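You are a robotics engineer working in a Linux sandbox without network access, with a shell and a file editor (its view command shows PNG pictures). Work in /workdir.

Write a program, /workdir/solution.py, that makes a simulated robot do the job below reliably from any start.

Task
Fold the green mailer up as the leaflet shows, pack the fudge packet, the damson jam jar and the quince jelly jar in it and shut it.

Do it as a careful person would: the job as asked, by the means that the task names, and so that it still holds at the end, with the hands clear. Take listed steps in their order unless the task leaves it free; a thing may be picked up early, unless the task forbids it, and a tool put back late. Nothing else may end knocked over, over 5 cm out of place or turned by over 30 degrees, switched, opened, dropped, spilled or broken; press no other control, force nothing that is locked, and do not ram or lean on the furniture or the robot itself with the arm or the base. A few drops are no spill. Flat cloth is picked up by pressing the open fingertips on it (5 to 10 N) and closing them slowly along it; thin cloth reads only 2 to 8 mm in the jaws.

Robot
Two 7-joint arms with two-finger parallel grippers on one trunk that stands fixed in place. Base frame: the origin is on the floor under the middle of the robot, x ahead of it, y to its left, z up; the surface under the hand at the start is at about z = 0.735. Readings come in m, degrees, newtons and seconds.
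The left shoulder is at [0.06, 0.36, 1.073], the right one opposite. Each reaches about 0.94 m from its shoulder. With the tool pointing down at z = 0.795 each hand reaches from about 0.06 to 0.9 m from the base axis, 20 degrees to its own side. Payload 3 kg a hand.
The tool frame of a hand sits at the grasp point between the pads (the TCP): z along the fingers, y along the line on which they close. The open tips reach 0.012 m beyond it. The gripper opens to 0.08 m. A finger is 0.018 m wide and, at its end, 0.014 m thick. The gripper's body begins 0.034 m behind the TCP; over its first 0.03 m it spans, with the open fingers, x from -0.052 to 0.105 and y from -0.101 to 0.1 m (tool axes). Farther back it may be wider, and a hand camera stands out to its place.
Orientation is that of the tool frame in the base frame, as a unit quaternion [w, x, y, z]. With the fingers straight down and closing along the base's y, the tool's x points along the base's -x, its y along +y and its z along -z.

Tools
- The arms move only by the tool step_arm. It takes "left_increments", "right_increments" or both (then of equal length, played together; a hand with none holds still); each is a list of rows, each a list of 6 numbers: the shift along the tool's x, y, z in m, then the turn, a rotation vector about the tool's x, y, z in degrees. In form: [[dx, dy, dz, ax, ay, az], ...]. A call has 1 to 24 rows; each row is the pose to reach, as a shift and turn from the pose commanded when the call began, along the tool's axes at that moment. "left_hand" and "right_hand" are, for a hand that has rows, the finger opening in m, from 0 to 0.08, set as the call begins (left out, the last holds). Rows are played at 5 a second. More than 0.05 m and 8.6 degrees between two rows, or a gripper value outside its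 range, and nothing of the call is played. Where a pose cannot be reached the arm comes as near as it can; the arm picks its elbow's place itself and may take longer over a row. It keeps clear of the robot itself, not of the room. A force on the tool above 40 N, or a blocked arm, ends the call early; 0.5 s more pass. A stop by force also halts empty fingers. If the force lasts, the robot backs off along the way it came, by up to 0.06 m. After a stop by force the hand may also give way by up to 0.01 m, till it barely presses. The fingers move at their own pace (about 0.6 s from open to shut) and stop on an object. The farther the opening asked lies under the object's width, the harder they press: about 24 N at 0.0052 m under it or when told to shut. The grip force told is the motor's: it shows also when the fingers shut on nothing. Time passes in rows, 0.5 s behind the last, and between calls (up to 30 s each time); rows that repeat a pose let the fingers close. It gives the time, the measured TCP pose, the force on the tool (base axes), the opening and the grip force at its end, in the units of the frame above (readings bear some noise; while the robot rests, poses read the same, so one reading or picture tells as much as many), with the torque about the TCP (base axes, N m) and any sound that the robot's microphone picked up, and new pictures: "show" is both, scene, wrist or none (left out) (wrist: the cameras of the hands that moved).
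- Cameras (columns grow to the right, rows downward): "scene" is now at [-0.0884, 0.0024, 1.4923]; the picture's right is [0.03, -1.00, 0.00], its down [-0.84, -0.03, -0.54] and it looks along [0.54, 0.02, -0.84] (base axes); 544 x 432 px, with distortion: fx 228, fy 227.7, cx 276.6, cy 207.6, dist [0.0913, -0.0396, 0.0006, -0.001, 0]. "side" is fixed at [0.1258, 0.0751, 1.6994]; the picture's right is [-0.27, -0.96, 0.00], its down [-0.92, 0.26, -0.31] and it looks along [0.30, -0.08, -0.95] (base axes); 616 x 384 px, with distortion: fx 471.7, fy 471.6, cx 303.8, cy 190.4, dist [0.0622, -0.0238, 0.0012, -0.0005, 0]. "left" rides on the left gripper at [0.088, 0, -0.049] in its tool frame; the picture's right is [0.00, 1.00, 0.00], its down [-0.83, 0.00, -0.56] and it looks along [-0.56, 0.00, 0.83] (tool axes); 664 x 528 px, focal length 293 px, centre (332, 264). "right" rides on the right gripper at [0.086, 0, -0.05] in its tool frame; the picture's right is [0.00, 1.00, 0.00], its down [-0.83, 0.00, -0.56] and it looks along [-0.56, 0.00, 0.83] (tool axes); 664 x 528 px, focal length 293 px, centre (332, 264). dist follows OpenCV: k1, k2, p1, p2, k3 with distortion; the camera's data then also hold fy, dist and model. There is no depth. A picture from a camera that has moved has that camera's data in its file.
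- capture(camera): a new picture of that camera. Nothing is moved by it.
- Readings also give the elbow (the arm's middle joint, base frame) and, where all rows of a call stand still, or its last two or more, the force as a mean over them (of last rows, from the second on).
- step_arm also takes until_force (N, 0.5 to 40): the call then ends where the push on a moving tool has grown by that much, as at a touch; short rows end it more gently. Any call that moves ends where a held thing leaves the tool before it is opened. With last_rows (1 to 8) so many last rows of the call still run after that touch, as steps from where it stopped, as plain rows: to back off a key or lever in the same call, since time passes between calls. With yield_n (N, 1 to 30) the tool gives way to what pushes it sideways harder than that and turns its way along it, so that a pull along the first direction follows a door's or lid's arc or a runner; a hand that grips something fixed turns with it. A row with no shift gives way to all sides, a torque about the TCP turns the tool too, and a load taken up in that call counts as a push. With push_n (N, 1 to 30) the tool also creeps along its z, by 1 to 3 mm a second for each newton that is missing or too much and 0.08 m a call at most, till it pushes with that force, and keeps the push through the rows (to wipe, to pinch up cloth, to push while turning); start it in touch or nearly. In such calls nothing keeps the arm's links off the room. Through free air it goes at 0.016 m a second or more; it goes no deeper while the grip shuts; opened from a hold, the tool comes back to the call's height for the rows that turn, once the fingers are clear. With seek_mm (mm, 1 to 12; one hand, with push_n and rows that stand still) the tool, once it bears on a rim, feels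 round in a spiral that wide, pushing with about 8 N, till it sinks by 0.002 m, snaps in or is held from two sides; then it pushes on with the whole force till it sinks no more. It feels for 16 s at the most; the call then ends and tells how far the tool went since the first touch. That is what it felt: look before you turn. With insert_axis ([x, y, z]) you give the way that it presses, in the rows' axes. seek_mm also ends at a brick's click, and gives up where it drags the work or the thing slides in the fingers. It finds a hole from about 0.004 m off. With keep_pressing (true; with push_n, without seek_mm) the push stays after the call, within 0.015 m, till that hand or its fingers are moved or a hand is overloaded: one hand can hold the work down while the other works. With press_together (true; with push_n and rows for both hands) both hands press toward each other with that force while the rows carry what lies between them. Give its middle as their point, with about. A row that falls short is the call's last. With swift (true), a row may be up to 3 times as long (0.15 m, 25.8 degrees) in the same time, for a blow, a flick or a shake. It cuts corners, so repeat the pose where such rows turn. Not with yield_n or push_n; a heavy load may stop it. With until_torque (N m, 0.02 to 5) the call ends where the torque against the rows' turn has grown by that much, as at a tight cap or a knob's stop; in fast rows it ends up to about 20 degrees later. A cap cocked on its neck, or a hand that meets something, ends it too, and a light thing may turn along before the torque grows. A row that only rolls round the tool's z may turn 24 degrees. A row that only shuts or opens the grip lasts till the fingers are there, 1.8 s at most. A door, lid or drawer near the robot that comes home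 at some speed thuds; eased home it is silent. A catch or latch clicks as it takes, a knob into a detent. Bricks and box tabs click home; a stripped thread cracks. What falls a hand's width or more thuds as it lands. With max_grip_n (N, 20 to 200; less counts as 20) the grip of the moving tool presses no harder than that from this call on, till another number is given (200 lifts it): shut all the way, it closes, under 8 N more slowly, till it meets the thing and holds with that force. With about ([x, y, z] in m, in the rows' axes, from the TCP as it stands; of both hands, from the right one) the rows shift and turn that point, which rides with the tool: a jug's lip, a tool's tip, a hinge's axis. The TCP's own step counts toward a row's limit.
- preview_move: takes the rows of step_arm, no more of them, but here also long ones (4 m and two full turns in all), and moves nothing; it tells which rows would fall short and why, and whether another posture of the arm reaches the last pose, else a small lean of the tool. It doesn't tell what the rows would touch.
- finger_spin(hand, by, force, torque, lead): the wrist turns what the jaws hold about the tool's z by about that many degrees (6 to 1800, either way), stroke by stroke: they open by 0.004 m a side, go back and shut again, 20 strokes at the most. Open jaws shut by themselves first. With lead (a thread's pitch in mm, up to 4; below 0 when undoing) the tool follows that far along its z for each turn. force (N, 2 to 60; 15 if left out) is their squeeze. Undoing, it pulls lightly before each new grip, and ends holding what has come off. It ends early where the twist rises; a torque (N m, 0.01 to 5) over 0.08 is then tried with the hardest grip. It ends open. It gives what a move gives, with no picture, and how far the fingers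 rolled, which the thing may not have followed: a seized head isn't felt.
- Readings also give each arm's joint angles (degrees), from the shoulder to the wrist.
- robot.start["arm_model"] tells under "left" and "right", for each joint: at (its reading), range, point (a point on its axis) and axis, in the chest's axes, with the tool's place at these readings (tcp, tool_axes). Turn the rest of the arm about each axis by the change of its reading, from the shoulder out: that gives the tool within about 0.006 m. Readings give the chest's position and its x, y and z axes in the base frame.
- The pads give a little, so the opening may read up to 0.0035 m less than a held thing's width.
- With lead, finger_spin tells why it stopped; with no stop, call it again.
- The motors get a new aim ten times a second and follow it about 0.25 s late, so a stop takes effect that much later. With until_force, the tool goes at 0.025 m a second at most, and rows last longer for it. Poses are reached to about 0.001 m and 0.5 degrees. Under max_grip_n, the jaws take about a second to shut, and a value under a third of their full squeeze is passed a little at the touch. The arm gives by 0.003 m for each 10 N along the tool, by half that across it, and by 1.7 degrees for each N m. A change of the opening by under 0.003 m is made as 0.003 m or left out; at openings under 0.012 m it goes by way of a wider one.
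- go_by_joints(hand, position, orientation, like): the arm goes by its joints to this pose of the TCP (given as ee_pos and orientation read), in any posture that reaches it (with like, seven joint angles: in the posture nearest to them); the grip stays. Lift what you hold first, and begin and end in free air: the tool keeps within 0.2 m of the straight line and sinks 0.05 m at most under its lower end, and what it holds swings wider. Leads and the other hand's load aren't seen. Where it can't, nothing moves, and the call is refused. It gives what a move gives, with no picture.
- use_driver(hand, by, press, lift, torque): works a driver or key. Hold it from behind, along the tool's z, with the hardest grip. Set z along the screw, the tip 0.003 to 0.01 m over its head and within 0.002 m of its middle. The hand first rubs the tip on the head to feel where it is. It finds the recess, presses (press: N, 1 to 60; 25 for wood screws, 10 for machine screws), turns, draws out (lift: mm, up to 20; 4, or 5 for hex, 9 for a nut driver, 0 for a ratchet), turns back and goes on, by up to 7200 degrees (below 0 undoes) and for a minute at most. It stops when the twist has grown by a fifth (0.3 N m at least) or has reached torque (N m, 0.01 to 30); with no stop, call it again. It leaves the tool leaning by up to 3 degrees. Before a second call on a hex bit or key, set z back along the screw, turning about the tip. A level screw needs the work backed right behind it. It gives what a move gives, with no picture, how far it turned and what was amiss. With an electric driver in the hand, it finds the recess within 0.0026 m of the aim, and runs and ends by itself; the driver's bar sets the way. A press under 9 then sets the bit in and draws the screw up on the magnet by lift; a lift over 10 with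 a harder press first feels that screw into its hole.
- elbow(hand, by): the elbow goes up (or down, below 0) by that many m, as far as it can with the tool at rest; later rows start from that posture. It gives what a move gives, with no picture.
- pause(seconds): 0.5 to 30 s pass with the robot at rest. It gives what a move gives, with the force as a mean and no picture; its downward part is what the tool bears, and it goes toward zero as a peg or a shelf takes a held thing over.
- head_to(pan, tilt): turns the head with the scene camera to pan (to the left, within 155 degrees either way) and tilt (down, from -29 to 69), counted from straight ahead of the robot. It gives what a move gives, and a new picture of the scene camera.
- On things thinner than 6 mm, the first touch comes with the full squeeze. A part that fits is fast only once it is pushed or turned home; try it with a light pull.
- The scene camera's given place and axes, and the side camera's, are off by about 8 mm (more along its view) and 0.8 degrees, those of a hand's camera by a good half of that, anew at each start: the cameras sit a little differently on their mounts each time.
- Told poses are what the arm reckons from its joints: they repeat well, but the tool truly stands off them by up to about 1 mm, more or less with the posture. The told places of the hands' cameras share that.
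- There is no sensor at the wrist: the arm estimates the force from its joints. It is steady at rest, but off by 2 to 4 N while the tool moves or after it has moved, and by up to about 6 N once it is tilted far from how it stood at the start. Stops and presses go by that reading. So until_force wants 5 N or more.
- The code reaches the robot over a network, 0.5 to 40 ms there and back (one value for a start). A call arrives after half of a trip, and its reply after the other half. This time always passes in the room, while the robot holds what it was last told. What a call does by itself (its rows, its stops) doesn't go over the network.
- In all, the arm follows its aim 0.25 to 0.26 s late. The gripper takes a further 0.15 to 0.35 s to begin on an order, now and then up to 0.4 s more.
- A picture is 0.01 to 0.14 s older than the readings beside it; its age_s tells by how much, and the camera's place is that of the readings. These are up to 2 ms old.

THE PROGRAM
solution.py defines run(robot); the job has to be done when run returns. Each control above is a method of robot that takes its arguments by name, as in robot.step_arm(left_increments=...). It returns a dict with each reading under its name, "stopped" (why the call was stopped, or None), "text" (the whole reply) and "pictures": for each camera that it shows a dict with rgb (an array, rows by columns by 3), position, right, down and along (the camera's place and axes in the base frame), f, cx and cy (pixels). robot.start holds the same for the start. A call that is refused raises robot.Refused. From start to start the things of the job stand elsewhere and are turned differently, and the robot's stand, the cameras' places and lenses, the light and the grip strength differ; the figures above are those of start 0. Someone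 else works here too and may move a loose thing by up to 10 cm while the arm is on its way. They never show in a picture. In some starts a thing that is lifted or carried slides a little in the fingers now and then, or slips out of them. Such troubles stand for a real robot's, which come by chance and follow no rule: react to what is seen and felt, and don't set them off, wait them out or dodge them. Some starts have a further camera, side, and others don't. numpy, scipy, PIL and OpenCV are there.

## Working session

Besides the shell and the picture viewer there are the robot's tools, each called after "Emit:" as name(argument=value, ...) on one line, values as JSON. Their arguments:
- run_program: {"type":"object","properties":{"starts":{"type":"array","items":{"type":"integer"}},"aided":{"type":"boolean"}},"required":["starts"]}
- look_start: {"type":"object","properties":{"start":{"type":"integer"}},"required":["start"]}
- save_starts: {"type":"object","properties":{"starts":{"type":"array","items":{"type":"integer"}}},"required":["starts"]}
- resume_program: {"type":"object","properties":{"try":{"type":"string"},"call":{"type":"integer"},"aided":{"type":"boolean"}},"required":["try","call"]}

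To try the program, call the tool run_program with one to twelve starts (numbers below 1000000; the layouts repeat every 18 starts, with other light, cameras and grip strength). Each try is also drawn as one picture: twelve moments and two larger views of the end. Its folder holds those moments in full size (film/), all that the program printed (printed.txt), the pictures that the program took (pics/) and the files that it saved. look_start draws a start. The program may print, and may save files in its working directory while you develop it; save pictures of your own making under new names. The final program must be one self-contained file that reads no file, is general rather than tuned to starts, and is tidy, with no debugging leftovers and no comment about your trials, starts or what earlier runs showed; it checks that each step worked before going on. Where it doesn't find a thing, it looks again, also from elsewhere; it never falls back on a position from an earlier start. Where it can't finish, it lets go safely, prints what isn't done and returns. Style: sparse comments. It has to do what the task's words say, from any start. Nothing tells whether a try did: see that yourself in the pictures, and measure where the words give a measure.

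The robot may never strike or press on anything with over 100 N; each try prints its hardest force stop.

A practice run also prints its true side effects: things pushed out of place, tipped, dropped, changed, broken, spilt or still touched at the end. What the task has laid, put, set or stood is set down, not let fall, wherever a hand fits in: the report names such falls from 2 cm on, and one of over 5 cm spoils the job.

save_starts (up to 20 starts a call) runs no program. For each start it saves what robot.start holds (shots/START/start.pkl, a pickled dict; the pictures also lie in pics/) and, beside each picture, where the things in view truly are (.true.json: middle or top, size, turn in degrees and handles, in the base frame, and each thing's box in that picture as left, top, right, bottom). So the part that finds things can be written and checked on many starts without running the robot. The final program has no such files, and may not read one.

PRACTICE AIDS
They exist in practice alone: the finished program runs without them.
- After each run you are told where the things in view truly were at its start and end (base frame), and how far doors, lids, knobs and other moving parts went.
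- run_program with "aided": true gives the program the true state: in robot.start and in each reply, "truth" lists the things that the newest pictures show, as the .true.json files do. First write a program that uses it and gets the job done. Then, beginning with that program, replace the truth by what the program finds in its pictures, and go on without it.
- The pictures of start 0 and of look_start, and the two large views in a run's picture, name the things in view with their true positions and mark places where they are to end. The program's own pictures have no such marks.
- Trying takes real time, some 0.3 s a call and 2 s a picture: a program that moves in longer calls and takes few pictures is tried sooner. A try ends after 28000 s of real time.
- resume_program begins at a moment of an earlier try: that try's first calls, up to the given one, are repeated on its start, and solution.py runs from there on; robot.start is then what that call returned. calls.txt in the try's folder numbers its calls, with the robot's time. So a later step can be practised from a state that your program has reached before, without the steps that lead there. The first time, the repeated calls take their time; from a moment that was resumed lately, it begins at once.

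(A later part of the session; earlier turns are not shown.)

```bash
cd /workdir && cat runs/192_*/log.txt 2>/dev/null | head -80; ls runs | tail -2; cat p/a_base.py
```

```text
wall -590.0
17 survey 0.91 at 531,182,-79 err -0.2,-0.0,0.0  
site 480 [470.  10.]
21 take 105 damson at 706,393 err 1.6,1.8  
23 take 60 damson at 706,393 err 1.6,1.8  
39 take 105 quince at 404,360 err 1.0,1.6  
41 take 60 quince at 404,360 err 1.2,1.6  
57 take 105 fudge  at 540,-218 err 1.5,-0.2 0.1 
59 take 60 fudge  at 541,-218 err 1.7,-0.1 0.2 
75 take 105 fudge  at 559,-321 err 1.4,-0.5 0.0 
77 take 60 fudge  at 560,-320 err 1.6,-0.2 -0.0 
STALE (557, -320)
92 take 105 fudge  at 646,-325 err -0.5,0.5 -0.4 
replan False 89
96 take 105 fudge  at 645,-325 err -1.3,0.7 -0.5 
98 take 60 fudge  at 643,-326 err -2.6,0.4 -0.5 
taken r p=[-316 -199  29] F=[ 0 -1 -1] o=38 q=[ -16  46  22  99 -18  59 -166]
STALE (648, -245)
112 take 105 fudge  at 645,-326 err -2.1,-0.9 -0.6 
replan True 81
116 take 105 fudge  at 645,-325 err -2.0,-0.2 -0.5 
118 take 60 fudge  at 644,-325 err -3.1,-0.3 -0.5 
taken r p=[-316 -199  28] F=[ 0 -1 -1] o=39 q=[ -16  47  22  98 -17  59 -166]
STALE (720, -325)
132 take 105 fudge  at 645,-325 err -2.2,0.3 -0.1 
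replan True 75
136 take 105 fudge  at 646,-325 err -1.4,0.2 0.1 
138 take 60 fudge  at 644,-324 err -3.3,0.5 0.0 
taken r p=[-316 -199  29] F=[ 0 -2 -1] o=38 q=[ -17  47  23  98 -18  60 -164]
side r p=[-228 -20  64] F=[-1 -2 0] o=38 q=[ -14  25  30 133 -14  47 -146]
191_start133
192_start123
"""Folds a roll-end mailer from its flat blank, packs it and shuts it. Lengths are in mm, angles in degrees."""
import re
from contextlib import suppress

import cv2
import numpy as np
from scipy.ndimage import map_coordinates
from scipy.spatial.transform import Rotation

TABLE, MIDDLE, TIP = 735.0, 10.0, 12.3
DOWN = np.diag([-1.0, 1.0, -1.0])
HANDS = ('left', 'right')
CAMERAS = (*HANDS, 'scene')
SIGN = {'left': 1, 'right': -1}
# Corners of the gripper's body, plug and camera in the tool frame.
BULK = np.array([(x, s * y, z) for s in (-1, 1) for x, y, z in (
    (-20, 100, -34), (20, 100, -34), (-32, 100, -92), (32, 100, -92), (-52, 17, -40), (72, 16, -36), (108, 16, -36))])


class Trouble(Exception):
    """A step did not come out as planned."""


class Dropped(Trouble):
    """The card slipped out of the jaws."""


def vec(*a):
    return np.array(a, float)


def cs(a):
    return np.cos(np.radians(a))


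def sn(a):
    return np.sin(np.radians(a))


def wrap(a, period=360):
    return (a + period / 2) % period - period / 2


def turn(axis, a):
    x, y, z = axis
    k = np.array([[0, -z, y], [z, 0, -x], [-y, x, 0.0]])
    return np.eye(3) + sn(a) * k + (1 - cs(a)) * k @ k


def rx(a):
    return turn((1, 0, 0), a)


def ry(a):
    return turn((0, 1, 0), a)


def rz(a):
    return turn((0, 0, 1), a)


def hand(camera, toward=0, lean=0):
    """Fingers down, camera at one azimuth, the wrist leaning toward another."""
    return turn((-sn(toward), cs(toward), 0), lean) @ rz(camera - 180) @ DOWN


def at(R, point, x=0, y=0):
    """The pose that puts the point x, y of the fingertips' end face there."""
    return np.asarray(point, float) - R @ vec(x, y, TIP), R


def shifted(pose, *d):
    return pose[0] + vec(*d), pose[1]


# Parent panel, point and axis of each crease, in the mailer's own frame: x along the base, y toward the lid.
HINGES = {'front': ('base', (0, -49), (-1, 0)), 'back': ('base', (0, 49), (1, 0)),
          'lid': ('back', (0, 112), (1, 0)), 'flap': ('lid', (0, 206.6), (1, 0))}
for _end, _s in (('L', -1), ('R', 1)):
    for _name, _parent, _x in (('fear', 'front', 87.4), ('bear', 'back', 87.4), ('out', 'base', 90.8),
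                               ('top', 'out' + _end, 153.8), ('in', 'top' + _end, 160.6), ('wing', 'lid', 79.6)):
        HINGES[_name + _end] = (_parent, (_s * _x, 0), (0, -_s))


def panel(name, folds):
    if name == 'base':
        return np.eye(3), vec(0, 0, 1.5)
    parent, point, axis = HINGES[name]
    R, t = panel(parent, folds)
    Q, point = turn((*axis, 0), folds.get(name, 0)), vec(*point, 0)
    return R @ Q, t + R @ (point - Q @ point)


def tipping(a):
    """Rolls the mailer backward about the crease of its back wall."""
    crease = vec(0, 49, 1.5)
    return rx(-a), crease - rx(-a) @ crease


def on(name, folds, x, y, z=0):
    """Where a point of the flat blank is once the card is folded."""
    R, t = panel(name, folds)
    return R @ vec(x, y, z) + t


def against(R, name, folds, x, y, face=-1, gap=0):
    """The pose in which the shut fingertips touch a panel's outer (-1) or inner face."""
    normal = panel(name, folds)[0][:, 2] * face
    off = 1.5 + gap + 9 * abs(normal @ R[:, 0]) + 14 * abs(normal @ R[:, 1])
    return at(R, on(name, folds, x, y) + normal * off)


class Rig:
    """The two arms, moved in mm in a frame that lies on the table."""

    def __init__(self, robot):
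        self.robot, self.now = robot, robot.start
        self.frame()
        self.goal = {h: self.measured(h) for h in HANDS}
        self.heard, self.clicks, self.load = '', 0, None
        self.mounts = {camera: np.zeros(6) for camera in CAMERAS}
        self.box, *self.items = things()
        self.folds = {}
        self.site, self.turning, self.wall = vec(470, 60), None, -np.inf
        self.arms = {h: {k: np.array(v, float) for k, v in self.now['arm_model'][h].items()} for h in HANDS}
        self.chest = 1000 * vec(*self.now['chest position']), np.array(self.now['chest axes']).T

    def call(self, name, **kw):
        reply = getattr(self.robot, name)(**kw)
        if 'left_ee_pos' in reply:
            self.now = reply
        self.clicks += 'click' in reply.get('text', '')
        return reply

    def frame(self, x=0, y=0, yaw=0, tip=0):
        R, t = tipping(tip)
        self.where, self.origin, self.axes = vec(x, y, yaw, tip), vec(x, y, TABLE) + rz(yaw) @ t, rz(yaw) @ R

    def measured(self, h):
        w, x, y, z = self.now[h + '_orientation']
        return 1000 * vec(*self.now[h + '_ee_pos']), Rotation.from_quat([x, y, z, w]).as_matrix()

    def local(self, pose):
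        return self.axes.T @ (pose[0] - self.origin), self.axes.T @ pose[1]

    def world(self, pose):
        return self.origin + self.axes @ pose[0], self.axes @ pose[1]

    def pose(self, h):
        return self.local(self.measured(h))

    def aim(self, h):
        return self.local(self.goal[h])

    def force(self, h):
        return self.axes.T @ vec(*self.now[h + '_wrist_force'])

    def opening(self, h):
        return 1000 * self.now[h + '_opening']

    def pinches(self, h):
        return 1.5 < self.opening(h) < 9

    def rows(self, paths, step, swing):
        """Cuts paths with equally many poses into rows that are played together."""
        rows, last = {h: [] for h in paths}, dict(self.goal)
        for poses in zip(*paths.values()):
            ends = {h: self.world(p) for h, p in zip(paths, poses)}
            spin = {h: Rotation.from_matrix(last[h][1].T @ R).as_rotvec() for h, (_, R) in ends.items()}
            n = max(max(np.linalg.norm(ends[h][0] - last[h][0]) / step, np.degrees(np.linalg.norm(spin[h])) / swing)
                    for h in ends)
            n = max(1, int(np.ceil(n - 1e-6)))
            for h, (p, _) in ends.items():
                p0, R0 = last[h]
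                rows[h] += [(p0 + (p - p0) * i / n, R0 @ Rotation.from_rotvec(spin[h] * i / n).as_matrix())
                            for i in range(1, n + 1)]
            last.update(ends)
        return rows

    def move(self, paths, step=40, swing=8, jaws=None, strict=True, holder=None, **kw):
        """Follows the paths, while the holder keeps the card. Unless strict, a stop or a pose out of reach only ends it."""
        rows, jaws = self.rows(paths, step, swing), jaws or {}
        self.heard = ''
        if min((BULK @ R[2]).min() + p[2] for h in rows for p, R in rows[h]) < TABLE - 1:
            raise Trouble('the hand would meet the table')
        args = {h + '_hand': jaws[h] / 1000 for h in jaws if jaws[h] is not None}
        jolts = 0
        for _ in range(40):
            for h in paths:
                p0, R0 = self.goal[h]
                args[h + '_increments'] = [
                    np.r_[R0.T @ (p - p0) / 1000, Rotation.from_matrix(R0.T @ R).as_rotvec(degrees=True)].tolist()
                    for p, R in rows[h][:24]]
            reply = self.call('step_arm', **args, **kw)
            self.heard += reply['text']
            if holder and self.opening(holder) < 1.5:
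                trace(self, reply); print('  DROPPED')  #D
                self.goal.update({h: self.measured(h) for h in paths})
                raise Dropped('the mailer slipped out of the jaws')
            stop, short = reply['stopped'], 'as far as the arm can' in reply['text']
            if not stop and not short:
                self.goal.update({h: rows[h][:24][-1] for h in paths})
                rows, args = {h: rows[h][24:] for h in paths}, {}
                if not any(rows.values()):
                    return True
                continue
            trace(self, reply)  #D
            wanted, self.goal = self.goal, {h: self.measured(h) for h in HANDS}
            # A stop also relaxes the idle hand, which has to bear down again.
            for h in set(HANDS) - set(paths):
                if np.linalg.norm(wanted[h][0] - self.goal[h][0]) > 1.5:
                    self.go(h, self.local(wanted[h]), step=3, strict=strict)
            if not strict:
                return False
            # Card that gives way between the jaws is taken for a lost load, and one jolt may be card that caught.
            jolts += 'left the tool' not in (stop or '')
            if short or jolts > 1:
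                raise Trouble('a pose is out of reach' if short else 'the arm met something')
            done = int(re.search(r'row (\d+)', stop + reply['text']).group(1)) - 1
            rows = self.rows({h: [*map(self.local, rows[h][done:])] for h in paths}, step, swing)
        raise Trouble('the arm keeps being stopped')

    def go(self, h, *poses, step=40, swing=8, jaws=None, **kw):
        return self.move({h: poses}, step, swing, {h: jaws}, **kw)

    def by(self, h, *d, **kw):
        return self.go(h, shifted(self.aim(h), *d), **kw)

    def grip(self, h, jaws, rows=4, **kw):
        return self.go(h, *[self.aim(h)] * rows, jaws=jaws, **kw)

    def probe(self, h, step, most, force=4):
        """Goes on in steps until the hand bears on something; the first step has to be free."""
        way = vec(*step) / np.linalg.norm(step)
        self.by(h, *step)
        free = self.force(h)
        for _ in range(most):
            self.by(h, *step)
            if (free - self.force(h)) @ way > force:
                return self.pose(h)[0]
        raise Trouble('nothing was felt where it should be')

    def chain(self, h, q):
        """The joints' places and axes, and the tool's pose, at these joint angles."""
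        model = self.arms[h]
        R, t, points, spins = self.chest[1], self.chest[0], [], []
        for point, axis, a in zip(1000 * model['point'], model['axis'], q - model['at']):
            points.append(R @ point + t)
            spins.append(R @ axis / np.linalg.norm(axis))
            Q = turn(spins[-1], a)
            R, t = Q @ R, Q @ (t - points[-1]) + points[-1]
        return np.array(points), np.array(spins), R @ (1000 * model['tcp']) + t, R @ model['tool_axes'].T

    def room(self, h, q):
        """How far the elbow and the forearm stay from the wall at the table's right end."""
        p, spin, _, _ = self.chain(h, q)
        bulges = p[3] + 55 * spin[3], p[3] - 55 * spin[3], p[5] - 80 * spin[5], p[5] - 80 * spin[5] - 150 * spin[4], p[5]
        return min(b[1] for b in bulges) - 55 - self.wall

    def solve(self, h, pose, q):
        low, high = self.arms[h]['range'].T
        for _ in range(40):
            points, spins, tcp, R = self.chain(h, q)
            miss = np.r_[pose[0] - tcp, 300 * Rotation.from_matrix(pose[1] @ R.T).as_rotvec()]
            if np.linalg.norm(miss) < 1:
                cramp = np.maximum(0, 40 - np.minimum(q - low, high - q)).sum()
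                return abs(q[4]) + 3 * cramp + 5 * max(0, 10 - q[5]), [*map(float, q)]
            J = np.vstack([np.cross(spins, tcp - points).T, 300 * spins.T])
            J[:, 2] = 0
            d = np.degrees(J.T @ np.linalg.solve(J @ J.T + 100 * np.eye(6), miss))
            q = np.clip(q + d * min(1, 20 / np.abs(d).max()), low + 3, high - 3)
        return np.inf, []

    def posture(self, h, pose, swivel=0):
        """How cramped a pose in the base frame is, and its joint angles with the elbow up and clear of the wall."""
        found = [(np.inf, [])]
        for other in swivel, 25 - swivel, -30, -60:
            cost, q = min(self.solve(h, pose, vec(0, 25, other, 130, q5, 40, q7)) for q5, q7 in (
                (0, -30), (70, -130), (-70, 60), (70, 20), (-70, -100), (130, -140), (-130, -20)))
            if q:
                lack = max(0, 20 - self.room(h, q))
                found.append((cost + abs(other - swivel) + 20 * lack, q))
                if not lack:
                    break
        return min(found)

    def jump(self, h, pose, swivel=0):
        """A long way through free air, gone by the joints so that the elbow does not wander."""
        p, R = self.world(pose)
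        x, y, z, w = map(float, Rotation.from_matrix(R).as_quat())
        like = self.posture(h, (p, R), swivel)[1]
        if not like:
            print('  NO POSTURE', h, p.round())  #D
            return self.go(h, pose)
        try:
            reply = self.call('go_by_joints', hand=h, position=[*map(float, p / 1000)], orientation=[w, x, y, z], like=like)
        except self.robot.Refused:
            print('  REFUSED jump', h, p.round())  #D
            return self.go(h, pose)
        self.goal[h] = self.measured(h)
        if np.abs(vec(*like) - self.now[h + '_joint angles']).max() > 30: print('  POSTURE', np.round(like)); say(self, '', h)  #D
        if reply['stopped']:
            trace(self, reply)  #D
            raise Trouble('the arm met something')

    def rise(self, h, height, step=40):
        p, R = self.aim(h)
        if p[2] < height - 1:
            self.go(h, (vec(*p[:2], height), R), step=step)

    def travel(self, h, pose, height, jaws=None, swivel=0):
        """Up to that height, across, and down to the pose."""
        self.rise(h, height)
        self.jump(h, (vec(*pose[0][:2], max(height, pose[0][2])), pose[1]), swivel)
        self.go(h, (vec(*pose[0][:2], min(max(height, pose[0][2]), pose[0][2] + 35)), pose[1]), jaws=jaws)
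        self.go(h, pose, step=12)
```

```bash
cd /workdir/p && ./fin.py; cd /workdir && cp solution.py sol_clean6.py && diff sol_clean5.py sol_clean6.py
```

```text
undefined set()
unused {None, '_', 'run'}
long [] lines 1438 prints 4
351a352,355
>     def frames(self, thing):
>         pixels = self.project(np.vstack(thing.solids()))[0]
>         return (pixels > 8).all() and (pixels + 8 < self.maps['wood'].shape[::-1]).all()
> 
699c703
<     for _ in range(14):
---
>     for _ in range(18):
703,704c707,708
<         was = item.place()
<         if follow(snap(rig, h), item, item.loose, .55) < .25:
---
>         was, heading, pictures = item.place(), item['yaw'], snap(rig, h)
>         if follow(pictures, item, item.loose, .55) < .25:
709c713,720
<         settled, level = level < HOVER and np.linalg.norm(item.place() - was) < 8, 60
---
>         # A cut-off item does not show its heading, and a long way or a wide turn has to be planned anew.
>         whole, moved = pictures[0].frames(item), np.linalg.norm(item.place() - was)
>         if not whole:
>             item['yaw'] = heading
>         if not whole or moved > 45 or abs(wrap(item['yaw'] - heading, 180)) > 20:
>             level = None
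>             continue
>         settled, level = level < HOVER and moved < 8, 60
```

Emit:
run_program(starts=[123,134,135,136,137,138,139,140,141,142,143,144])

```text
start 123: the program ran to its end; ended at 932 s after 517 calls; force stops 1, the hardest at 40 N; side effects: none; picture: runs/193_start123/film.png
truly, at the start (base frame, m): green mailer middle [0.531, 0.182, 0.736], turned -79.0 degrees; fudge packet middle [0.539, -0.218, 0.744], turned 15.0 degrees; green mailer inside top [0.535, 0.183, 0.738], turned -79.0 degrees; damson jam jar middle [0.704, 0.391, 0.755], turned -158.0 degrees; quince jelly jar middle [0.403, 0.358, 0.755], turned 46.0 degrees; green mailer right inner wall middle [0.566, -0.006, 0.736], turned to -0.0 degrees (shut 90.0, open 0.0); green mailer right wall top middle [0.559, 0.027, 0.736], turned to -0.0 degrees (shut 90.0, open 0.0); green mailer right outer wall middle [0.553, 0.061, 0.736], turned to -0.0 degrees (shut 90.0, open 0.0); green mailer left inner wall middle [0.496, 0.37, 0.736], turned to -0.0 degrees (shut 90.0, open 0.0); green mailer right front ear middle [0.473, 0.06, 0.736], turned to -0.0 degrees (shut 90.0, open 0.0); green mailer left wall top middle [0.502, 0.337, 0.736], turned to -0.0 degrees (shut 90.0, open 0.0); green mailer left outer wall middle [0.508, 0.302, 0.736], turned to -0.0 degrees (shut 90.0, open 0.0); green mailer right back ear middle [0.628, 0.089, 0.736], turned to 0.0 degrees (shut 90.0, open 0.0); green mailer left back ear middle [0.588, 0.303, 0.736], turned to 0.0 degrees (shut 90.0, open 0.0); green mailer left lid wing middle [0.668, 0.312, 0.736], turned to 0.0 degrees (shut 90.0, open 0.0); green mailer left front ear middle [0.433, 0.274, 0.736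], turned to -0.0 degrees (shut 90.0, open 0.0)
truly, at the end (base frame, m): green mailer middle [0.465, 0.009, 0.736], turned 84.0 degrees; fudge packet middle [0.461, -0.034, 0.747], turned -3.0 degrees; green mailer inside top [0.461, 0.01, 0.738], turned 84.0 degrees; damson jam jar middle [0.481, 0.039, 0.758], turned 160.0 degrees; quince jelly jar middle [0.445, 0.009, 0.758], turned 41.0 degrees; green mailer left wall top middle [0.456, -0.078, 0.8], turned to 88.5 degrees (shut 90.0, open 0.0); green mailer right wall top middle [0.475, 0.096, 0.799], turned to 90.5 degrees (shut 90.0, open 0.0); green mailer left outer wall middle [0.455, -0.081, 0.768], turned to 89.6 degrees (shut 90.0, open 0.0); green mailer right outer wall middle [0.475, 0.1, 0.768], turned to 89.6 degrees (shut 90.0, open 0.0); green mailer left front ear middle [0.484, -0.081, 0.767], turned to 89.4 degrees (shut 90.0, open 0.0); green mailer right back ear middle [0.448, 0.099, 0.766], turned to 89.4 degrees (shut 90.0, open 0.0); green mailer left lid wing middle [0.455, -0.069, 0.774], turned to 91.3 degrees (shut 90.0, open 0.0); green mailer left inner wall middle [0.456, -0.074, 0.769], turned to 90.8 degrees (shut 90.0, open 0.0); green mailer right inner wall middle [0.474, 0.092, 0.769], turned to 88.9 degrees (shut 90.0, open 0.0); green mailer right lid wing middle [0.472, 0.086, 0.774], turned to 94.6 degrees (shut 90.0, open 0.0); green mailer right front ear middle [0.503, 0.093, 0.767], turned to 89.5 degrees (shut 90.0, open 0.0)
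truly, parts that move: green mailer right inner wall turns from 90 (shut) to 0 (open) degrees: -0 at the start, -0 to 111.7 on the way, 88.9 at the end; green mailer right wall top turns from 90 (shut) to 0 (open) degrees: -0 at the start, -0.3 to 99 on the way, 90.5 at the end; green mailer right outer wall turns from 90 (shut) to 0 (open) degrees: -0 at the start, -0 to 113 on the way, 89.6 at the end; green mailer left inner wall turns from 90 (shut) to 0 (open) degrees: -0 at the start, -0 to 119 on the way, 90.8 at the end; green mailer right front ear turns from 90 (shut) to 0 (open) degrees: -0 at the start, -0 to 156.4 on the way, 89.5 at the end; green mailer left wall top turns from 90 (shut) to 0 (open) degrees: -0 at the start, -0.2 to 89.6 on the way, 88.5 at the end; green mailer left outer wall turns from 90 (shut) to 0 (open) degrees: -0 at the start, -0.1 to 113 on the way, 89.6 at the end; green mailer right back ear turns from 90 (shut) to 0 (open) degrees: 0 at the start, 0 to 134.2 on the way, 89.4 at the end
The mailer is folded, packed and shut.

start 134: the program ran to its end; ended at 949 s after 525 calls; force stops 0; side effects: none; picture: runs/193_start134/film.png
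truly, at the start (base frame, m): green mailer middle [0.502, 0.127, 0.736], turned 132.0 degrees; fudge packet middle [0.625, -0.184, 0.744], turned -25.0 degrees; green mailer inside top [0.499, 0.125, 0.738], turned 132.0 degrees; damson jam jar middle [0.442, 0.38, 0.755], turned 124.0 degrees; quince jelly jar middle [0.629, 0.329, 0.755], turned 92.0 degrees; green mailer left lid wing middle [0.451, -0.055, 0.736], turned to 0.0 degrees (shut 90.0, open 0.0); green mailer left back ear middle [0.515, -0.006, 0.736], turned to 0.0 degrees (shut 90.0, open 0.0); green mailer lid middle [0.383, 0.021, 0.736], turned to -0.0 degrees (shut 90.0, open 0.0); green mailer left outer wall middle [0.583, 0.036, 0.736], turned to -0.0 degrees (shut 90.0, open 0.0); green mailer back wall middle [0.441, 0.074, 0.736], turned to -0.0 degrees (shut 90.0, open 0.0); green mailer left wall top middle [0.606, 0.01, 0.736], turned to -0.0 degrees (shut 90.0, open 0.0); green mailer left inner wall middle [0.629, -0.016, 0.736], turned to -0.0 degrees (shut 90.0, open 0.0); green mailer tuck flap middle [0.326, -0.028, 0.736], turned to -0.0 degrees (shut 90.0, open 0.0); green mailer right front ear middle [0.489, 0.261, 0.736], turned to -0.0 degrees (shut 90.0, open 0.0); green mailer right inner wall middle [0.375, 0.27, 0.736], turned to -0.0 degrees (shut 90.0, open 0.0); green mailer right wall top middle [0.397, 0.245, 0.736], turned to -0.0 degrees (shut 90.0, open 0.0)
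truly, at the end (base frame, m): green mailer middle [0.467, 0.013, 0.736], turned 88.0 degrees; fudge packet middle [0.459, -0.028, 0.747], turned 0.0 degrees; green mailer inside top [0.463, 0.013, 0.738], turned 88.0 degrees; damson jam jar middle [0.481, 0.045, 0.758], turned 84.0 degrees; quince jelly jar middle [0.445, 0.015, 0.758], turned 89.0 degrees; green mailer right wall top middle [0.471, 0.1, 0.799], turned to 90.5 degrees (shut 90.0, open 0.0); green mailer left wall top middle [0.464, -0.075, 0.8], turned to 89.4 degrees (shut 90.0, open 0.0); green mailer right outer wall middle [0.471, 0.104, 0.768], turned to 89.6 degrees (shut 90.0, open 0.0); green mailer left outer wall middle [0.464, -0.078, 0.768], turned to 89.6 degrees (shut 90.0, open 0.0); green mailer right lid wing middle [0.469, 0.091, 0.774], turned to 93.1 degrees (shut 90.0, open 0.0); green mailer right inner wall middle [0.471, 0.096, 0.769], turned to 88.9 degrees (shut 90.0, open 0.0); green mailer right back ear middle [0.444, 0.101, 0.766], turned to 89.4 degrees (shut 90.0, open 0.0); green mailer right front ear middle [0.499, 0.099, 0.767], turned to 89.9 degrees (shut 90.0, open 0.0); green mailer left front ear middle [0.492, -0.076, 0.767], turned to 89.4 degrees (shut 90.0, open 0.0); green mailer left lid wing middle [0.462, -0.066, 0.774], turned to 91.7 degrees (shut 90.0, open 0.0); green mailer left inner wall middle [0.464, -0.071, 0.769], turned to 89.9 degrees (shut 90.0, open 0.0)
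truly, parts that move: green mailer left lid wing turns from 90 (shut) to 0 (open) degrees: 0 at the start, -0.3 to 154.3 on the way, 91.7 at the end; green mailer left back ear turns from 90 (shut) to 0 (open) degrees: 0 at the start, 0 to 140 on the way, 89.4 at the end; green mailer lid turns from 90 (shut) to 0 (open) degrees: -0 at the start, -1.8 to 91.5 on the way, 91.5 at the end; green mailer left outer wall turns from 90 (shut) to 0 (open) degrees: -0 at the start, -0.4 to 113.1 on the way, 89.6 at the end; green mailer back wall turns from 90 (shut) to 0 (open) degrees: -0 at the start, -0 to 116.2 on the way, 91.2 at the end; green mailer left wall top turns from 90 (shut) to 0 (open) degrees: -0 at the start, -0.1 to 89.7 on the way, 89.4 at the end; green mailer left inner wall turns from 90 (shut) to 0 (open) degrees: -0 at the start, -0 to 116.6 on the way, 89.9 at the end; green mailer tuck flap turns from 90 (shut) to 0 (open) degrees: -0 at the start, -0.4 to 117.4 on the way, 88.1 at the end
The mailer is folded, packed and shut.

start 135: the program ran to its end; ended at 936 s after 528 calls; force stops 1, the hardest at 40 N; side effects: none; picture: runs/193_start135/film.png
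truly, at the start (base frame, m): green mailer middle [0.445, 0.136, 0.736], turned 106.0 degrees; fudge packet middle [0.4, -0.346, 0.744], turned -40.0 degrees; green mailer inside top [0.441, 0.135, 0.738], turned 106.0 degrees; damson jam jar middle [0.469, 0.361, 0.755], turned -94.0 degrees; quince jelly jar middle [0.351, 0.423, 0.755], turned -51.0 degrees; green mailer left inner wall middle [0.499, -0.048, 0.736], turned to -0.0 degrees (shut 90.0, open 0.0); green mailer right inner wall middle [0.392, 0.32, 0.736], turned to -0.0 degrees (shut 90.0, open 0.0); green mailer left wall top middle [0.489, -0.015, 0.736], turned to -0.0 degrees (shut 90.0, open 0.0); green mailer right wall top middle [0.401, 0.287, 0.736], turned to -0.0 degrees (shut 90.0, open 0.0); green mailer left outer wall middle [0.48, 0.018, 0.736], turned to -0.0 degrees (shut 90.0, open 0.0); green mailer right outer wall middle [0.411, 0.253, 0.736], turned to -0.0 degrees (shut 90.0, open 0.0); green mailer right front ear middle [0.491, 0.262, 0.736], turned to -0.0 degrees (shut 90.0, open 0.0); green mailer left back ear middle [0.4, 0.009, 0.736], turned to 0.0 degrees (shut 90.0, open 0.0); green mailer left front ear middle [0.552, 0.053, 0.736], turned to -0.0 degrees (shut 90.0, open 0.0); green mailer right back ear middle [0.339, 0.218, 0.736], turned to 0.0 degrees (shut 90.0, open 0.0); green mailer left lid wing middle [0.321, -0.007, 0.736], turned to 0.0 degrees (shut 90.0, open 0.0)
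truly, at the end (base frame, m): green mailer middle [0.464, 0.015, 0.736], turned 87.0 degrees; green mailer inside top [0.46, 0.015, 0.738], turned 87.0 degrees; quince jelly jar middle [0.48, 0.045, 0.758], turned -93.0 degrees; green mailer right wall top middle [0.469, 0.103, 0.8], turned to 90.2 degrees (shut 90.0, open 0.0); green mailer left wall top middle [0.459, -0.072, 0.799], turned to 94.6 degrees (shut 90.0, open 0.0); green mailer right outer wall middle [0.469, 0.106, 0.768], turned to 89.6 degrees (shut 90.0, open 0.0); green mailer right lid wing middle [0.466, 0.093, 0.774], turned to 93.1 degrees (shut 90.0, open 0.0); green mailer right inner wall middle [0.469, 0.099, 0.769], turned to 89.1 degrees (shut 90.0, open 0.0); green mailer right back ear middle [0.442, 0.104, 0.766], turned to 89.4 degrees (shut 90.0, open 0.0); green mailer left outer wall middle [0.458, -0.076, 0.768], turned to 89.6 degrees (shut 90.0, open 0.0); green mailer left front ear middle [0.487, -0.074, 0.767], turned to 89.4 degrees (shut 90.0, open 0.0); green mailer left lid wing middle [0.457, -0.063, 0.774], turned to 92.1 degrees (shut 90.0, open 0.0); green mailer left inner wall middle [0.459, -0.069, 0.768], turned to 84.7 degrees (shut 90.0, open 0.0); green mailer left back ear middle [0.432, -0.071, 0.766], turned to 89.4 degrees (shut 90.0, open 0.0); green mailer lid middle [0.463, 0.015, 0.797], turned to 91.5 degrees (shut 90.0, open 0.0); green mailer back wall middle [0.415, 0.018, 0.768], turned to 91.2 degrees (shut 90.0, open 0.0)
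truly, parts that move: green mailer left inner wall turns from 90 (shut) to 0 (open) degrees: -0 at the start, -0 to 114.4 on the way, 84.7 at the end; green mailer right inner wall turns from 90 (shut) to 0 (open) degrees: -0 at the start, -0 to 110.4 on the way, 89.1 at the end; green mailer left wall top turns from 90 (shut) to 0 (open) degrees: -0 at the start, -0.1 to 94.9 on the way, 94.6 at the end; green mailer right wall top turns from 90 (shut) to 0 (open) degrees: -0 at the start, -0.3 to 99.4 on the way, 90.2 at the end; green mailer left outer wall turns from 90 (shut) to 0 (open) degrees: -0 at the start, -0.1 to 112.7 on the way, 89.6 at the end; green mailer right outer wall turns from 90 (shut) to 0 (open) degrees: -0 at the start, -0.1 to 113.7 on the way, 89.6 at the end; green mailer right front ear turns from 90 (shut) to 0 (open) degrees: -0 at the start, -0 to 157.1 on the way, 89.4 at the end; green mailer left back ear turns from 90 (shut) to 0 (open) degrees: 0 at the start, 0 to 133.3 on the way, 89.4 at the end
The mailer is folded, packed and shut.

start 136: the program ran to its end; ended at 950 s after 519 calls; force stops 0; side effects: none; picture: runs/193_start136/film.png
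truly, at the start (base frame, m): green mailer middle [0.458, 0.021, 0.736], turned 77.0 degrees; fudge packet middle [0.352, -0.234, 0.744], turned -80.0 degrees; green mailer inside top [0.454, 0.022, 0.738], turned 77.0 degrees; damson jam jar middle [0.339, 0.285, 0.755], turned -125.0 degrees; quince jelly jar middle [0.351, 0.407, 0.755], turned -57.0 degrees; green mailer left front ear middle [0.51, -0.103, 0.736], turned to -0.0 degrees (shut 90.0, open 0.0); green mailer left outer wall middle [0.43, -0.098, 0.736], turned to -0.0 degrees (shut 90.0, open 0.0); green mailer front wall middle [0.536, 0.003, 0.736], turned to 0.0 degrees (shut 90.0, open 0.0); green mailer left wall top middle [0.422, -0.132, 0.736], turned to -0.0 degrees (shut 90.0, open 0.0); green mailer left inner wall middle [0.414, -0.165, 0.736], turned to -0.0 degrees (shut 90.0, open 0.0); green mailer left back ear middle [0.356, -0.066, 0.736], turned to 0.0 degrees (shut 90.0, open 0.0); green mailer back wall middle [0.38, 0.04, 0.736], turned to -0.0 degrees (shut 90.0, open 0.0); green mailer right inner wall middle [0.503, 0.207, 0.736], turned to -0.0 degrees (shut 90.0, open 0.0); green mailer right front ear middle [0.561, 0.109, 0.736], turned to -0.0 degrees (shut 90.0, open 0.0); green mailer right wall top middle [0.495, 0.174, 0.736], turned to -0.0 degrees (shut 90.0, open 0.0); green mailer left lid wing middle [0.28, -0.041, 0.736], turned to 0.0 degrees (shut 90.0, open 0.0)
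truly, at the end (base frame, m): green mailer middle [0.464, 0.011, 0.736], turned 86.0 degrees; fudge packet middle [0.455, -0.034, 0.747], turned -3.0 degrees; green mailer inside top [0.46, 0.011, 0.738], turned 86.0 degrees; quince jelly jar middle [0.478, 0.043, 0.758], turned -97.0 degrees; green mailer right wall top middle [0.47, 0.098, 0.8], turned to 89.9 degrees (shut 90.0, open 0.0); green mailer left wall top middle [0.458, -0.077, 0.8], turned to 89.7 degrees (shut 90.0, open 0.0); green mailer right outer wall middle [0.47, 0.102, 0.768], turned to 89.6 degrees (shut 90.0, open 0.0); green mailer left outer wall middle [0.458, -0.08, 0.768], turned to 89.6 degrees (shut 90.0, open 0.0); green mailer left front ear middle [0.486, -0.079, 0.767], turned to 89.4 degrees (shut 90.0, open 0.0); green mailer right back ear middle [0.443, 0.1, 0.766], turned to 89.4 degrees (shut 90.0, open 0.0); green mailer right inner wall middle [0.47, 0.094, 0.769], turned to 89.5 degrees (shut 90.0, open 0.0); green mailer right lid wing middle [0.468, 0.089, 0.774], turned to 93.9 degrees (shut 90.0, open 0.0); green mailer left lid wing middle [0.457, -0.068, 0.774], turned to 91.3 degrees (shut 90.0, open 0.0); green mailer left inner wall middle [0.459, -0.073, 0.769], turned to 89.6 degrees (shut 90.0, open 0.0); green mailer right front ear middle [0.498, 0.096, 0.767], turned to 89.9 degrees (shut 90.0, open 0.0); green mailer left back ear middle [0.432, -0.075, 0.766], turned to 89.4 degrees (shut 90.0, open 0.0)
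truly, parts that move: green mailer left front ear turns from 90 (shut) to 0 (open) degrees: -0 at the start, -0 to 154.9 on the way, 89.4 at the end; green mailer left outer wall turns from 90 (shut) to 0 (open) degrees: -0 at the start, -0.1 to 111.8 on the way, 89.6 at the end; green mailer front wall turns from 90 (shut) to 0 (open) degrees: 0 at the start, -13.7 to 104.6 on the way, 89.2 at the end; green mailer left wall top turns from 90 (shut) to 0 (open) degrees: -0 at the start, -0 to 90 on the way, 89.7 at the end; green mailer left inner wall turns from 90 (shut) to 0 (open) degrees: -0 at the start, -0 to 116.9 on the way, 89.6 at the end; green mailer left back ear turns from 90 (shut) to 0 (open) degrees: 0 at the start, 0 to 132.2 on the way, 89.4 at the end; green mailer back wall turns from 90 (shut) to 0 (open) degrees: -0 at the start, -0 to 114.8 on the way, 91.2 at the end; green mailer right inner wall turns from 90 (shut) to 0 (open) degrees: -0 at the start, -0 to 111.8 on the way, 89.5 at the end
The mailer is folded, packed and shut.

start 137: the program ran to its end; ended at 925 s after 509 calls; force stops 0; side effects: none; picture: runs/193_start137/film.png
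truly, at the start (base frame, m): green mailer middle [0.423, 0.112, 0.736], turned -99.0 degrees; fudge packet middle [0.506, -0.324, 0.744], turned -52.0 degrees; green mailer inside top [0.427, 0.111, 0.738], turned -99.0 degrees; damson jam jar middle [0.315, 0.379, 0.755], turned 64.0 degrees; quince jelly jar middle [0.512, 0.354, 0.755], turned 160.0 degrees; green mailer right back ear middle [0.484, -0.008, 0.736], turned to 0.0 degrees (shut 90.0, open 0.0); green mailer right wall top middle [0.398, -0.043, 0.736], turned to -0.0 degrees (shut 90.0, open 0.0); green mailer right inner wall middle [0.393, -0.077, 0.736], turned to -0.0 degrees (shut 90.0, open 0.0); green mailer right outer wall middle [0.403, -0.009, 0.736], turned to -0.0 degrees (shut 90.0, open 0.0); green mailer right lid wing middle [0.564, -0.014, 0.736], turned to 0.0 degrees (shut 90.0, open 0.0); green mailer back wall middle [0.502, 0.099, 0.736], turned to -0.0 degrees (shut 90.0, open 0.0); green mailer right front ear middle [0.328, 0.017, 0.736], turned to -0.0 degrees (shut 90.0, open 0.0); green mailer lid middle [0.58, 0.087, 0.736], turned to -0.0 degrees (shut 90.0, open 0.0); green mailer left inner wall middle [0.453, 0.301, 0.736], turned to -0.0 degrees (shut 90.0, open 0.0); green mailer left wall top middle [0.448, 0.267, 0.736], turned to -0.0 degrees (shut 90.0, open 0.0); green mailer tuck flap middle [0.654, 0.075, 0.736], turned to -0.0 degrees (shut 90.0, open 0.0)
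truly, at the end (base frame, m): green mailer middle [0.46, 0.012, 0.736], turned 87.0 degrees; green mailer inside top [0.456, 0.013, 0.738], turned 87.0 degrees; damson jam jar middle [0.477, 0.044, 0.758], turned 22.0 degrees; quince jelly jar middle [0.442, 0.011, 0.758], turned 154.0 degrees; green mailer right wall top middle [0.464, 0.1, 0.8], turned to 90.4 degrees (shut 90.0, open 0.0); green mailer left wall top middle [0.455, -0.075, 0.8], turned to 88.5 degrees (shut 90.0, open 0.0); green mailer right outer wall middle [0.464, 0.103, 0.768], turned to 89.6 degrees (shut 90.0, open 0.0); green mailer left outer wall middle [0.455, -0.079, 0.768], turned to 89.6 degrees (shut 90.0, open 0.0); green mailer right inner wall middle [0.464, 0.096, 0.769], turned to 88.9 degrees (shut 90.0, open 0.0); green mailer right lid wing middle [0.462, 0.09, 0.774], turned to 94.6 degrees (shut 90.0, open 0.0); green mailer right back ear middle [0.437, 0.101, 0.766], turned to 89.4 degrees (shut 90.0, open 0.0); green mailer right front ear middle [0.492, 0.098, 0.767], turned to 89.4 degrees (shut 90.0, open 0.0); green mailer left front ear middle [0.483, -0.077, 0.767], turned to 89.4 degrees (shut 90.0, open 0.0); green mailer left inner wall middle [0.455, -0.071, 0.769], turned to 90.8 degrees (shut 90.0, open 0.0); green mailer left lid wing middle [0.454, -0.066, 0.774], turned to 92.6 degrees (shut 90.0, open 0.0); green mailer left back ear middle [0.428, -0.074, 0.766], turned to 89.4 degrees (shut 90.0, open 0.0)
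truly, parts that move: green mailer right back ear turns from 90 (shut) to 0 (open) degrees: 0 at the start, 0 to 133.8 on the way, 89.4 at the end; green mailer right wall top turns from 90 (shut) to 0 (open) degrees: -0 at the start, -0.2 to 99.2 on the way, 90.4 at the end; green mailer right inner wall turns from 90 (shut) to 0 (open) degrees: -0 at the start, -0 to 111.2 on the way, 88.9 at the end; green mailer right outer wall turns from 90 (shut) to 0 (open) degrees: -0 at the start, -0 to 113.1 on the way, 89.6 at the end; green mailer right lid wing turns from 90 (shut) to 0 (open) degrees: 0 at the start, 0 to 172 on the way, 94.6 at the end; green mailer back wall turns from 90 (shut) to 0 (open) degrees: -0 at the start, -0 to 113.4 on the way, 91.2 at the end; green mailer right front ear turns from 90 (shut) to 0 (open) degrees: -0 at the start, -0 to 156.5 on the way, 89.4 at the end; green mailer lid turns from 90 (shut) to 0 (open) degrees: -0 at the start, -2.2 to 91.5 on the way, 91.5 at the end
The mailer is folded, packed and shut.

start 138: the program ran to its end; ended at 941 s after 530 calls; force stops 0; side effects: none; picture: runs/193_start138/film.png
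truly, at the start (base frame, m): green mailer middle [0.546, 0.035, 0.736], turned 119.0 degrees; fudge packet middle [0.486, -0.326, 0.744], turned 70.0 degrees; green mailer inside top [0.543, 0.033, 0.738], turned 119.0 degrees; damson jam jar middle [0.48, 0.433, 0.755], turned -137.0 degrees; quince jelly jar middle [0.571, 0.271, 0.755], turned 5.0 degrees; green mailer left back ear middle [0.531, -0.099, 0.736], turned to 0.0 degrees (shut 90.0, open 0.0); green mailer left lid wing middle [0.458, -0.133, 0.736], turned to 0.0 degrees (shut 90.0, open 0.0); green mailer back wall middle [0.476, -0.005, 0.736], turned to -0.0 degrees (shut 90.0, open 0.0); green mailer lid middle [0.407, -0.044, 0.736], turned to -0.0 degrees (shut 90.0, open 0.0); green mailer right front ear middle [0.561, 0.168, 0.736], turned to -0.0 degrees (shut 90.0, open 0.0); green mailer left outer wall middle [0.606, -0.072, 0.736], turned to -0.0 degrees (shut 90.0, open 0.0); green mailer right inner wall middle [0.452, 0.201, 0.736], turned to -0.0 degrees (shut 90.0, open 0.0); green mailer tuck flap middle [0.342, -0.081, 0.736], turned to -0.0 degrees (shut 90.0, open 0.0); green mailer right wall top middle [0.469, 0.172, 0.736], turned to -0.0 degrees (shut 90.0, open 0.0); green mailer left wall top middle [0.623, -0.102, 0.736], turned to -0.0 degrees (shut 90.0, open 0.0); green mailer right outer wall middle [0.486, 0.141, 0.736], turned to -0.0 degrees (shut 90.0, open 0.0)
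truly, at the end (base frame, m): green mailer middle [0.467, 0.015, 0.736], turned 88.0 degrees; fudge packet middle [0.458, -0.028, 0.747], turned 0.0 degrees; green mailer inside top [0.463, 0.015, 0.738], turned 88.0 degrees; damson jam jar middle [0.481, 0.046, 0.758], turned -177.0 degrees; quince jelly jar middle [0.448, 0.015, 0.758], turned 4.0 degrees; green mailer right wall top middle [0.469, 0.102, 0.799], turned to 90.7 degrees (shut 90.0, open 0.0); green mailer left wall top middle [0.464, -0.073, 0.8], turned to 89.2 degrees (shut 90.0, open 0.0); green mailer right outer wall middle [0.469, 0.106, 0.768], turned to 89.6 degrees (shut 90.0, open 0.0); green mailer right inner wall middle [0.469, 0.099, 0.769], turned to 88.6 degrees (shut 90.0, open 0.0); green mailer right lid wing middle [0.467, 0.092, 0.774], turned to 94.6 degrees (shut 90.0, open 0.0); green mailer right back ear middle [0.442, 0.103, 0.766], turned to 89.4 degrees (shut 90.0, open 0.0); green mailer right front ear middle [0.497, 0.102, 0.767], turned to 89.4 degrees (shut 90.0, open 0.0); green mailer left outer wall middle [0.464, -0.076, 0.768], turned to 89.6 degrees (shut 90.0, open 0.0); green mailer left front ear middle [0.492, -0.074, 0.767], turned to 89.4 degrees (shut 90.0, open 0.0); green mailer left lid wing middle [0.463, -0.064, 0.774], turned to 91.6 degrees (shut 90.0, open 0.0); green mailer left inner wall middle [0.464, -0.069, 0.769], turned to 90.2 degrees (shut 90.0, open 0.0)
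truly, parts that move: green mailer left back ear turns from 90 (shut) to 0 (open) degrees: 0 at the start, 0 to 134.2 on the way, 89.4 at the end; green mailer left lid wing turns from 90 (shut) to 0 (open) degrees: 0 at the start, -0.3 to 154.4 on the way, 91.6 at the end; green mailer back wall turns from 90 (shut) to 0 (open) degrees: -0 at the start, -0 to 115.6 on the way, 91.2 at the end; green mailer lid turns from 90 (shut) to 0 (open) degrees: -0 at the start, -1.5 to 91.5 on the way, 91.5 at the end; green mailer right front ear turns from 90 (shut) to 0 (open) degrees: -0 at the start, -0 to 156.9 on the way, 89.4 at the end; green mailer left outer wall turns from 90 (shut) to 0 (open) degrees: -0 at the start, -0.1 to 112 on the way, 89.6 at the end; green mailer right inner wall turns from 90 (shut) to 0 (open) degrees: -0 at the start, -0 to 110.9 on the way, 88.6 at the end; green mailer tuck flap turns from 90 (shut) to 0 (open) degrees: -0 at the start, -0.8 to 117.4 on the way, 88.1 at the end
The mailer is folded, packed and shut.

start 139: the program ran to its end; ended at 935 s after 510 calls; force stops 0; side effects: none; picture: runs/193_start139/film.png
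truly, at the start (base frame, m): green mailer middle [0.506, -0.042, 0.736], turned 88.0 degrees; fudge packet middle [0.384, -0.267, 0.744], turned -131.0 degrees; green mailer inside top [0.502, -0.042, 0.738], turned 88.0 degrees; damson jam jar middle [0.414, 0.221, 0.755], turned -154.0 degrees; quince jelly jar middle [0.655, 0.285, 0.755], turned -75.0 degrees; green mailer left inner wall middle [0.499, -0.234, 0.736], turned to -0.0 degrees (shut 90.0, open 0.0); green mailer left wall top middle [0.5, -0.2, 0.736], turned to -0.0 degrees (shut 90.0, open 0.0); green mailer left outer wall middle [0.501, -0.165, 0.736], turned to -0.0 degrees (shut 90.0, open 0.0); green mailer left front ear middle [0.581, -0.154, 0.736], turned to -0.0 degrees (shut 90.0, open 0.0); green mailer left back ear middle [0.423, -0.148, 0.736], turned to 0.0 degrees (shut 90.0, open 0.0); green mailer front wall middle [0.586, -0.045, 0.736], turned to 0.0 degrees (shut 90.0, open 0.0); leaflet middle [0.789, -0.087, 0.868], turned -88.0 degrees; green mailer back wall middle [0.425, -0.04, 0.736], turned to -0.0 degrees (shut 90.0, open 0.0); green mailer left lid wing middle [0.343, -0.139, 0.736], turned to 0.0 degrees (shut 90.0, open 0.0); green mailer right inner wall middle [0.513, 0.149, 0.736], turned to -0.0 degrees (shut 90.0, open 0.0); green mailer right wall top middle [0.512, 0.115, 0.736], turned to -0.0 degrees (shut 90.0, open 0.0)
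truly, at the end (base frame, m): green mailer middle [0.467, 0.011, 0.736], turned 86.0 degrees; fudge packet middle [0.459, -0.032, 0.747], turned 176.0 degrees; green mailer inside top [0.463, 0.011, 0.738], turned 86.0 degrees; damson jam jar middle [0.451, 0.012, 0.758], turned -158.0 degrees; quince jelly jar middle [0.484, 0.043, 0.758], turned -116.0 degrees; green mailer right wall top middle [0.473, 0.098, 0.799], turned to 90.8 degrees (shut 90.0, open 0.0); green mailer left wall top middle [0.46, -0.077, 0.8], turned to 89.1 degrees (shut 90.0, open 0.0); green mailer right outer wall middle [0.473, 0.102, 0.768], turned to 89.6 degrees (shut 90.0, open 0.0); green mailer left outer wall middle [0.46, -0.08, 0.768], turned to 89.6 degrees (shut 90.0, open 0.0); green mailer right back ear middle [0.446, 0.1, 0.766], turned to 89.4 degrees (shut 90.0, open 0.0); green mailer right inner wall middle [0.473, 0.095, 0.769], turned to 88.5 degrees (shut 90.0, open 0.0); green mailer left front ear middle [0.488, -0.078, 0.767], turned to 89.4 degrees (shut 90.0, open 0.0); green mailer right lid wing middle [0.47, 0.088, 0.774], turned to 94.8 degrees (shut 90.0, open 0.0); green mailer left lid wing middle [0.459, -0.068, 0.774], turned to 91.1 degrees (shut 90.0, open 0.0); green mailer left inner wall middle [0.46, -0.073, 0.769], turned to 90.2 degrees (shut 90.0, open 0.0); green mailer right front ear middle [0.501, 0.096, 0.767], turned to 89.8 degrees (shut 90.0, open 0.0)
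truly, parts that move: green mailer left inner wall turns from 90 (shut) to 0 (open) degrees: -0 at the start, -0 to 118.7 on the way, 90.2 at the end; green mailer left wall top turns from 90 (shut) to 0 (open) degrees: -0 at the start, -0 to 90 on the way, 89.1 at the end; green mailer left outer wall turns from 90 (shut) to 0 (open) degrees: -0 at the start, -0.1 to 113.1 on the way, 89.6 at the end; green mailer left front ear turns from 90 (shut) to 0 (open) degrees: -0 at the start, -0 to 156.2 on the way, 89.4 at the end; green mailer left back ear turns from 90 (shut) to 0 (open) degrees: 0 at the start, 0 to 134.3 on the way, 89.4 at the end; green mailer front wall turns from 90 (shut) to 0 (open) degrees: 0 at the start, -12.7 to 104.6 on the way, 89.2 at the end; green mailer back wall turns from 90 (shut) to 0 (open) degrees: -0 at the start, -0 to 113.8 on the way, 91.2 at the end; green mailer left lid wing turns from 90 (shut) to 0 (open) degrees: 0 at the start, -0.2 to 154.1 on the way, 91.1 at the end
The mailer is folded, packed and shut.

start 140: the program ran to its end; ended at 924 s after 515 calls; force stops 0; side effects: none; picture: runs/193_start140/film.png
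truly, at the start (base frame, m): green mailer middle [0.446, 0.063, 0.736], turned 109.0 degrees; fudge packet middle [0.436, -0.173, 0.744], turned 37.0 degrees; green mailer inside top [0.443, 0.061, 0.738], turned 109.0 degrees; damson jam jar middle [0.301, 0.231, 0.755], turned 134.0 degrees; quince jelly jar middle [0.355, 0.364, 0.755], turned 63.0 degrees; green mailer left outer wall middle [0.487, -0.053, 0.736], turned to -0.0 degrees (shut 90.0, open 0.0); green mailer left wall top middle [0.498, -0.086, 0.736], turned to -0.0 degrees (shut 90.0, open 0.0); green mailer left inner wall middle [0.509, -0.118, 0.736], turned to -0.0 degrees (shut 90.0, open 0.0); green mailer left back ear middle [0.408, -0.066, 0.736], turned to 0.0 degrees (shut 90.0, open 0.0); green mailer left front ear middle [0.557, -0.014, 0.736], turned to -0.0 degrees (shut 90.0, open 0.0); green mailer back wall middle [0.37, 0.036, 0.736], turned to -0.0 degrees (shut 90.0, open 0.0); green mailer left lid wing middle [0.33, -0.086, 0.736], turned to 0.0 degrees (shut 90.0, open 0.0); green mailer front wall middle [0.522, 0.089, 0.736], turned to 0.0 degrees (shut 90.0, open 0.0); green mailer lid middle [0.296, 0.01, 0.736], turned to -0.0 degrees (shut 90.0, open 0.0); green mailer right inner wall middle [0.384, 0.243, 0.736], turned to -0.0 degrees (shut 90.0, open 0.0); green mailer right wall top middle [0.395, 0.211, 0.736], turned to -0.0 degrees (shut 90.0, open 0.0)
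truly, at the end (base frame, m): green mailer middle [0.465, 0.012, 0.736], turned 87.0 degrees; fudge packet middle [0.46, -0.031, 0.747], turned 0.0 degrees; green mailer inside top [0.461, 0.012, 0.738], turned 87.0 degrees; damson jam jar middle [0.449, 0.011, 0.758], turned 125.0 degrees; quince jelly jar middle [0.48, 0.04, 0.758], turned 21.0 degrees; green mailer right wall top middle [0.47, 0.1, 0.799], turned to 90.6 degrees (shut 90.0, open 0.0); green mailer left wall top middle [0.46, -0.075, 0.799], turned to 92.3 degrees (shut 90.0, open 0.0); green mailer right outer wall middle [0.471, 0.103, 0.768], turned to 89.6 degrees (shut 90.0, open 0.0); green mailer left outer wall middle [0.46, -0.079, 0.768], turned to 89.6 degrees (shut 90.0, open 0.0); green mailer right back ear middle [0.443, 0.101, 0.766], turned to 89.4 degrees (shut 90.0, open 0.0); green mailer right inner wall middle [0.47, 0.096, 0.769], turned to 88.7 degrees (shut 90.0, open 0.0); green mailer right lid wing middle [0.468, 0.09, 0.774], turned to 94.2 degrees (shut 90.0, open 0.0); green mailer right front ear middle [0.498, 0.098, 0.767], turned to 89.9 degrees (shut 90.0, open 0.0); green mailer left front ear middle [0.488, -0.077, 0.767], turned to 89.4 degrees (shut 90.0, open 0.0); green mailer left inner wall middle [0.46, -0.072, 0.769], turned to 87.0 degrees (shut 90.0, open 0.0); green mailer left lid wing middle [0.459, -0.066, 0.774], turned to 93.4 degrees (shut 90.0, open 0.0)
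truly, parts that move: green mailer left outer wall turns from 90 (shut) to 0 (open) degrees: -0 at the start, -0.1 to 111.9 on the way, 89.6 at the end; green mailer left wall top turns from 90 (shut) to 0 (open) degrees: -0 at the start, -0 to 93.4 on the way, 92.3 at the end; green mailer left inner wall turns from 90 (shut) to 0 (open) degrees: -0 at the start, -0 to 118.4 on the way, 87 at the end; green mailer left back ear turns from 90 (shut) to 0 (open) degrees: 0 at the start, 0 to 133.5 on the way, 89.4 at the end; green mailer left front ear turns from 90 (shut) to 0 (open) degrees: -0 at the start, -0 to 154.5 on the way, 89.4 at the end; green mailer back wall turns from 90 (shut) to 0 (open) degrees: -0 at the start, -0 to 114.5 on the way, 91.2 at the end; green mailer left lid wing turns from 90 (shut) to 0 (open) degrees: 0 at the start, 0 to 156.4 on the way, 93.4 at the end; green mailer front wall turns from 90 (shut) to 0 (open) degrees: 0 at the start, -12.6 to 104.8 on the way, 89.2 at the end
The mailer is folded, packed and shut.

start 141: the program ran to its end; ended at 926 s after 510 calls; force stops 0; side effects: none; picture: runs/193_start141/film.png
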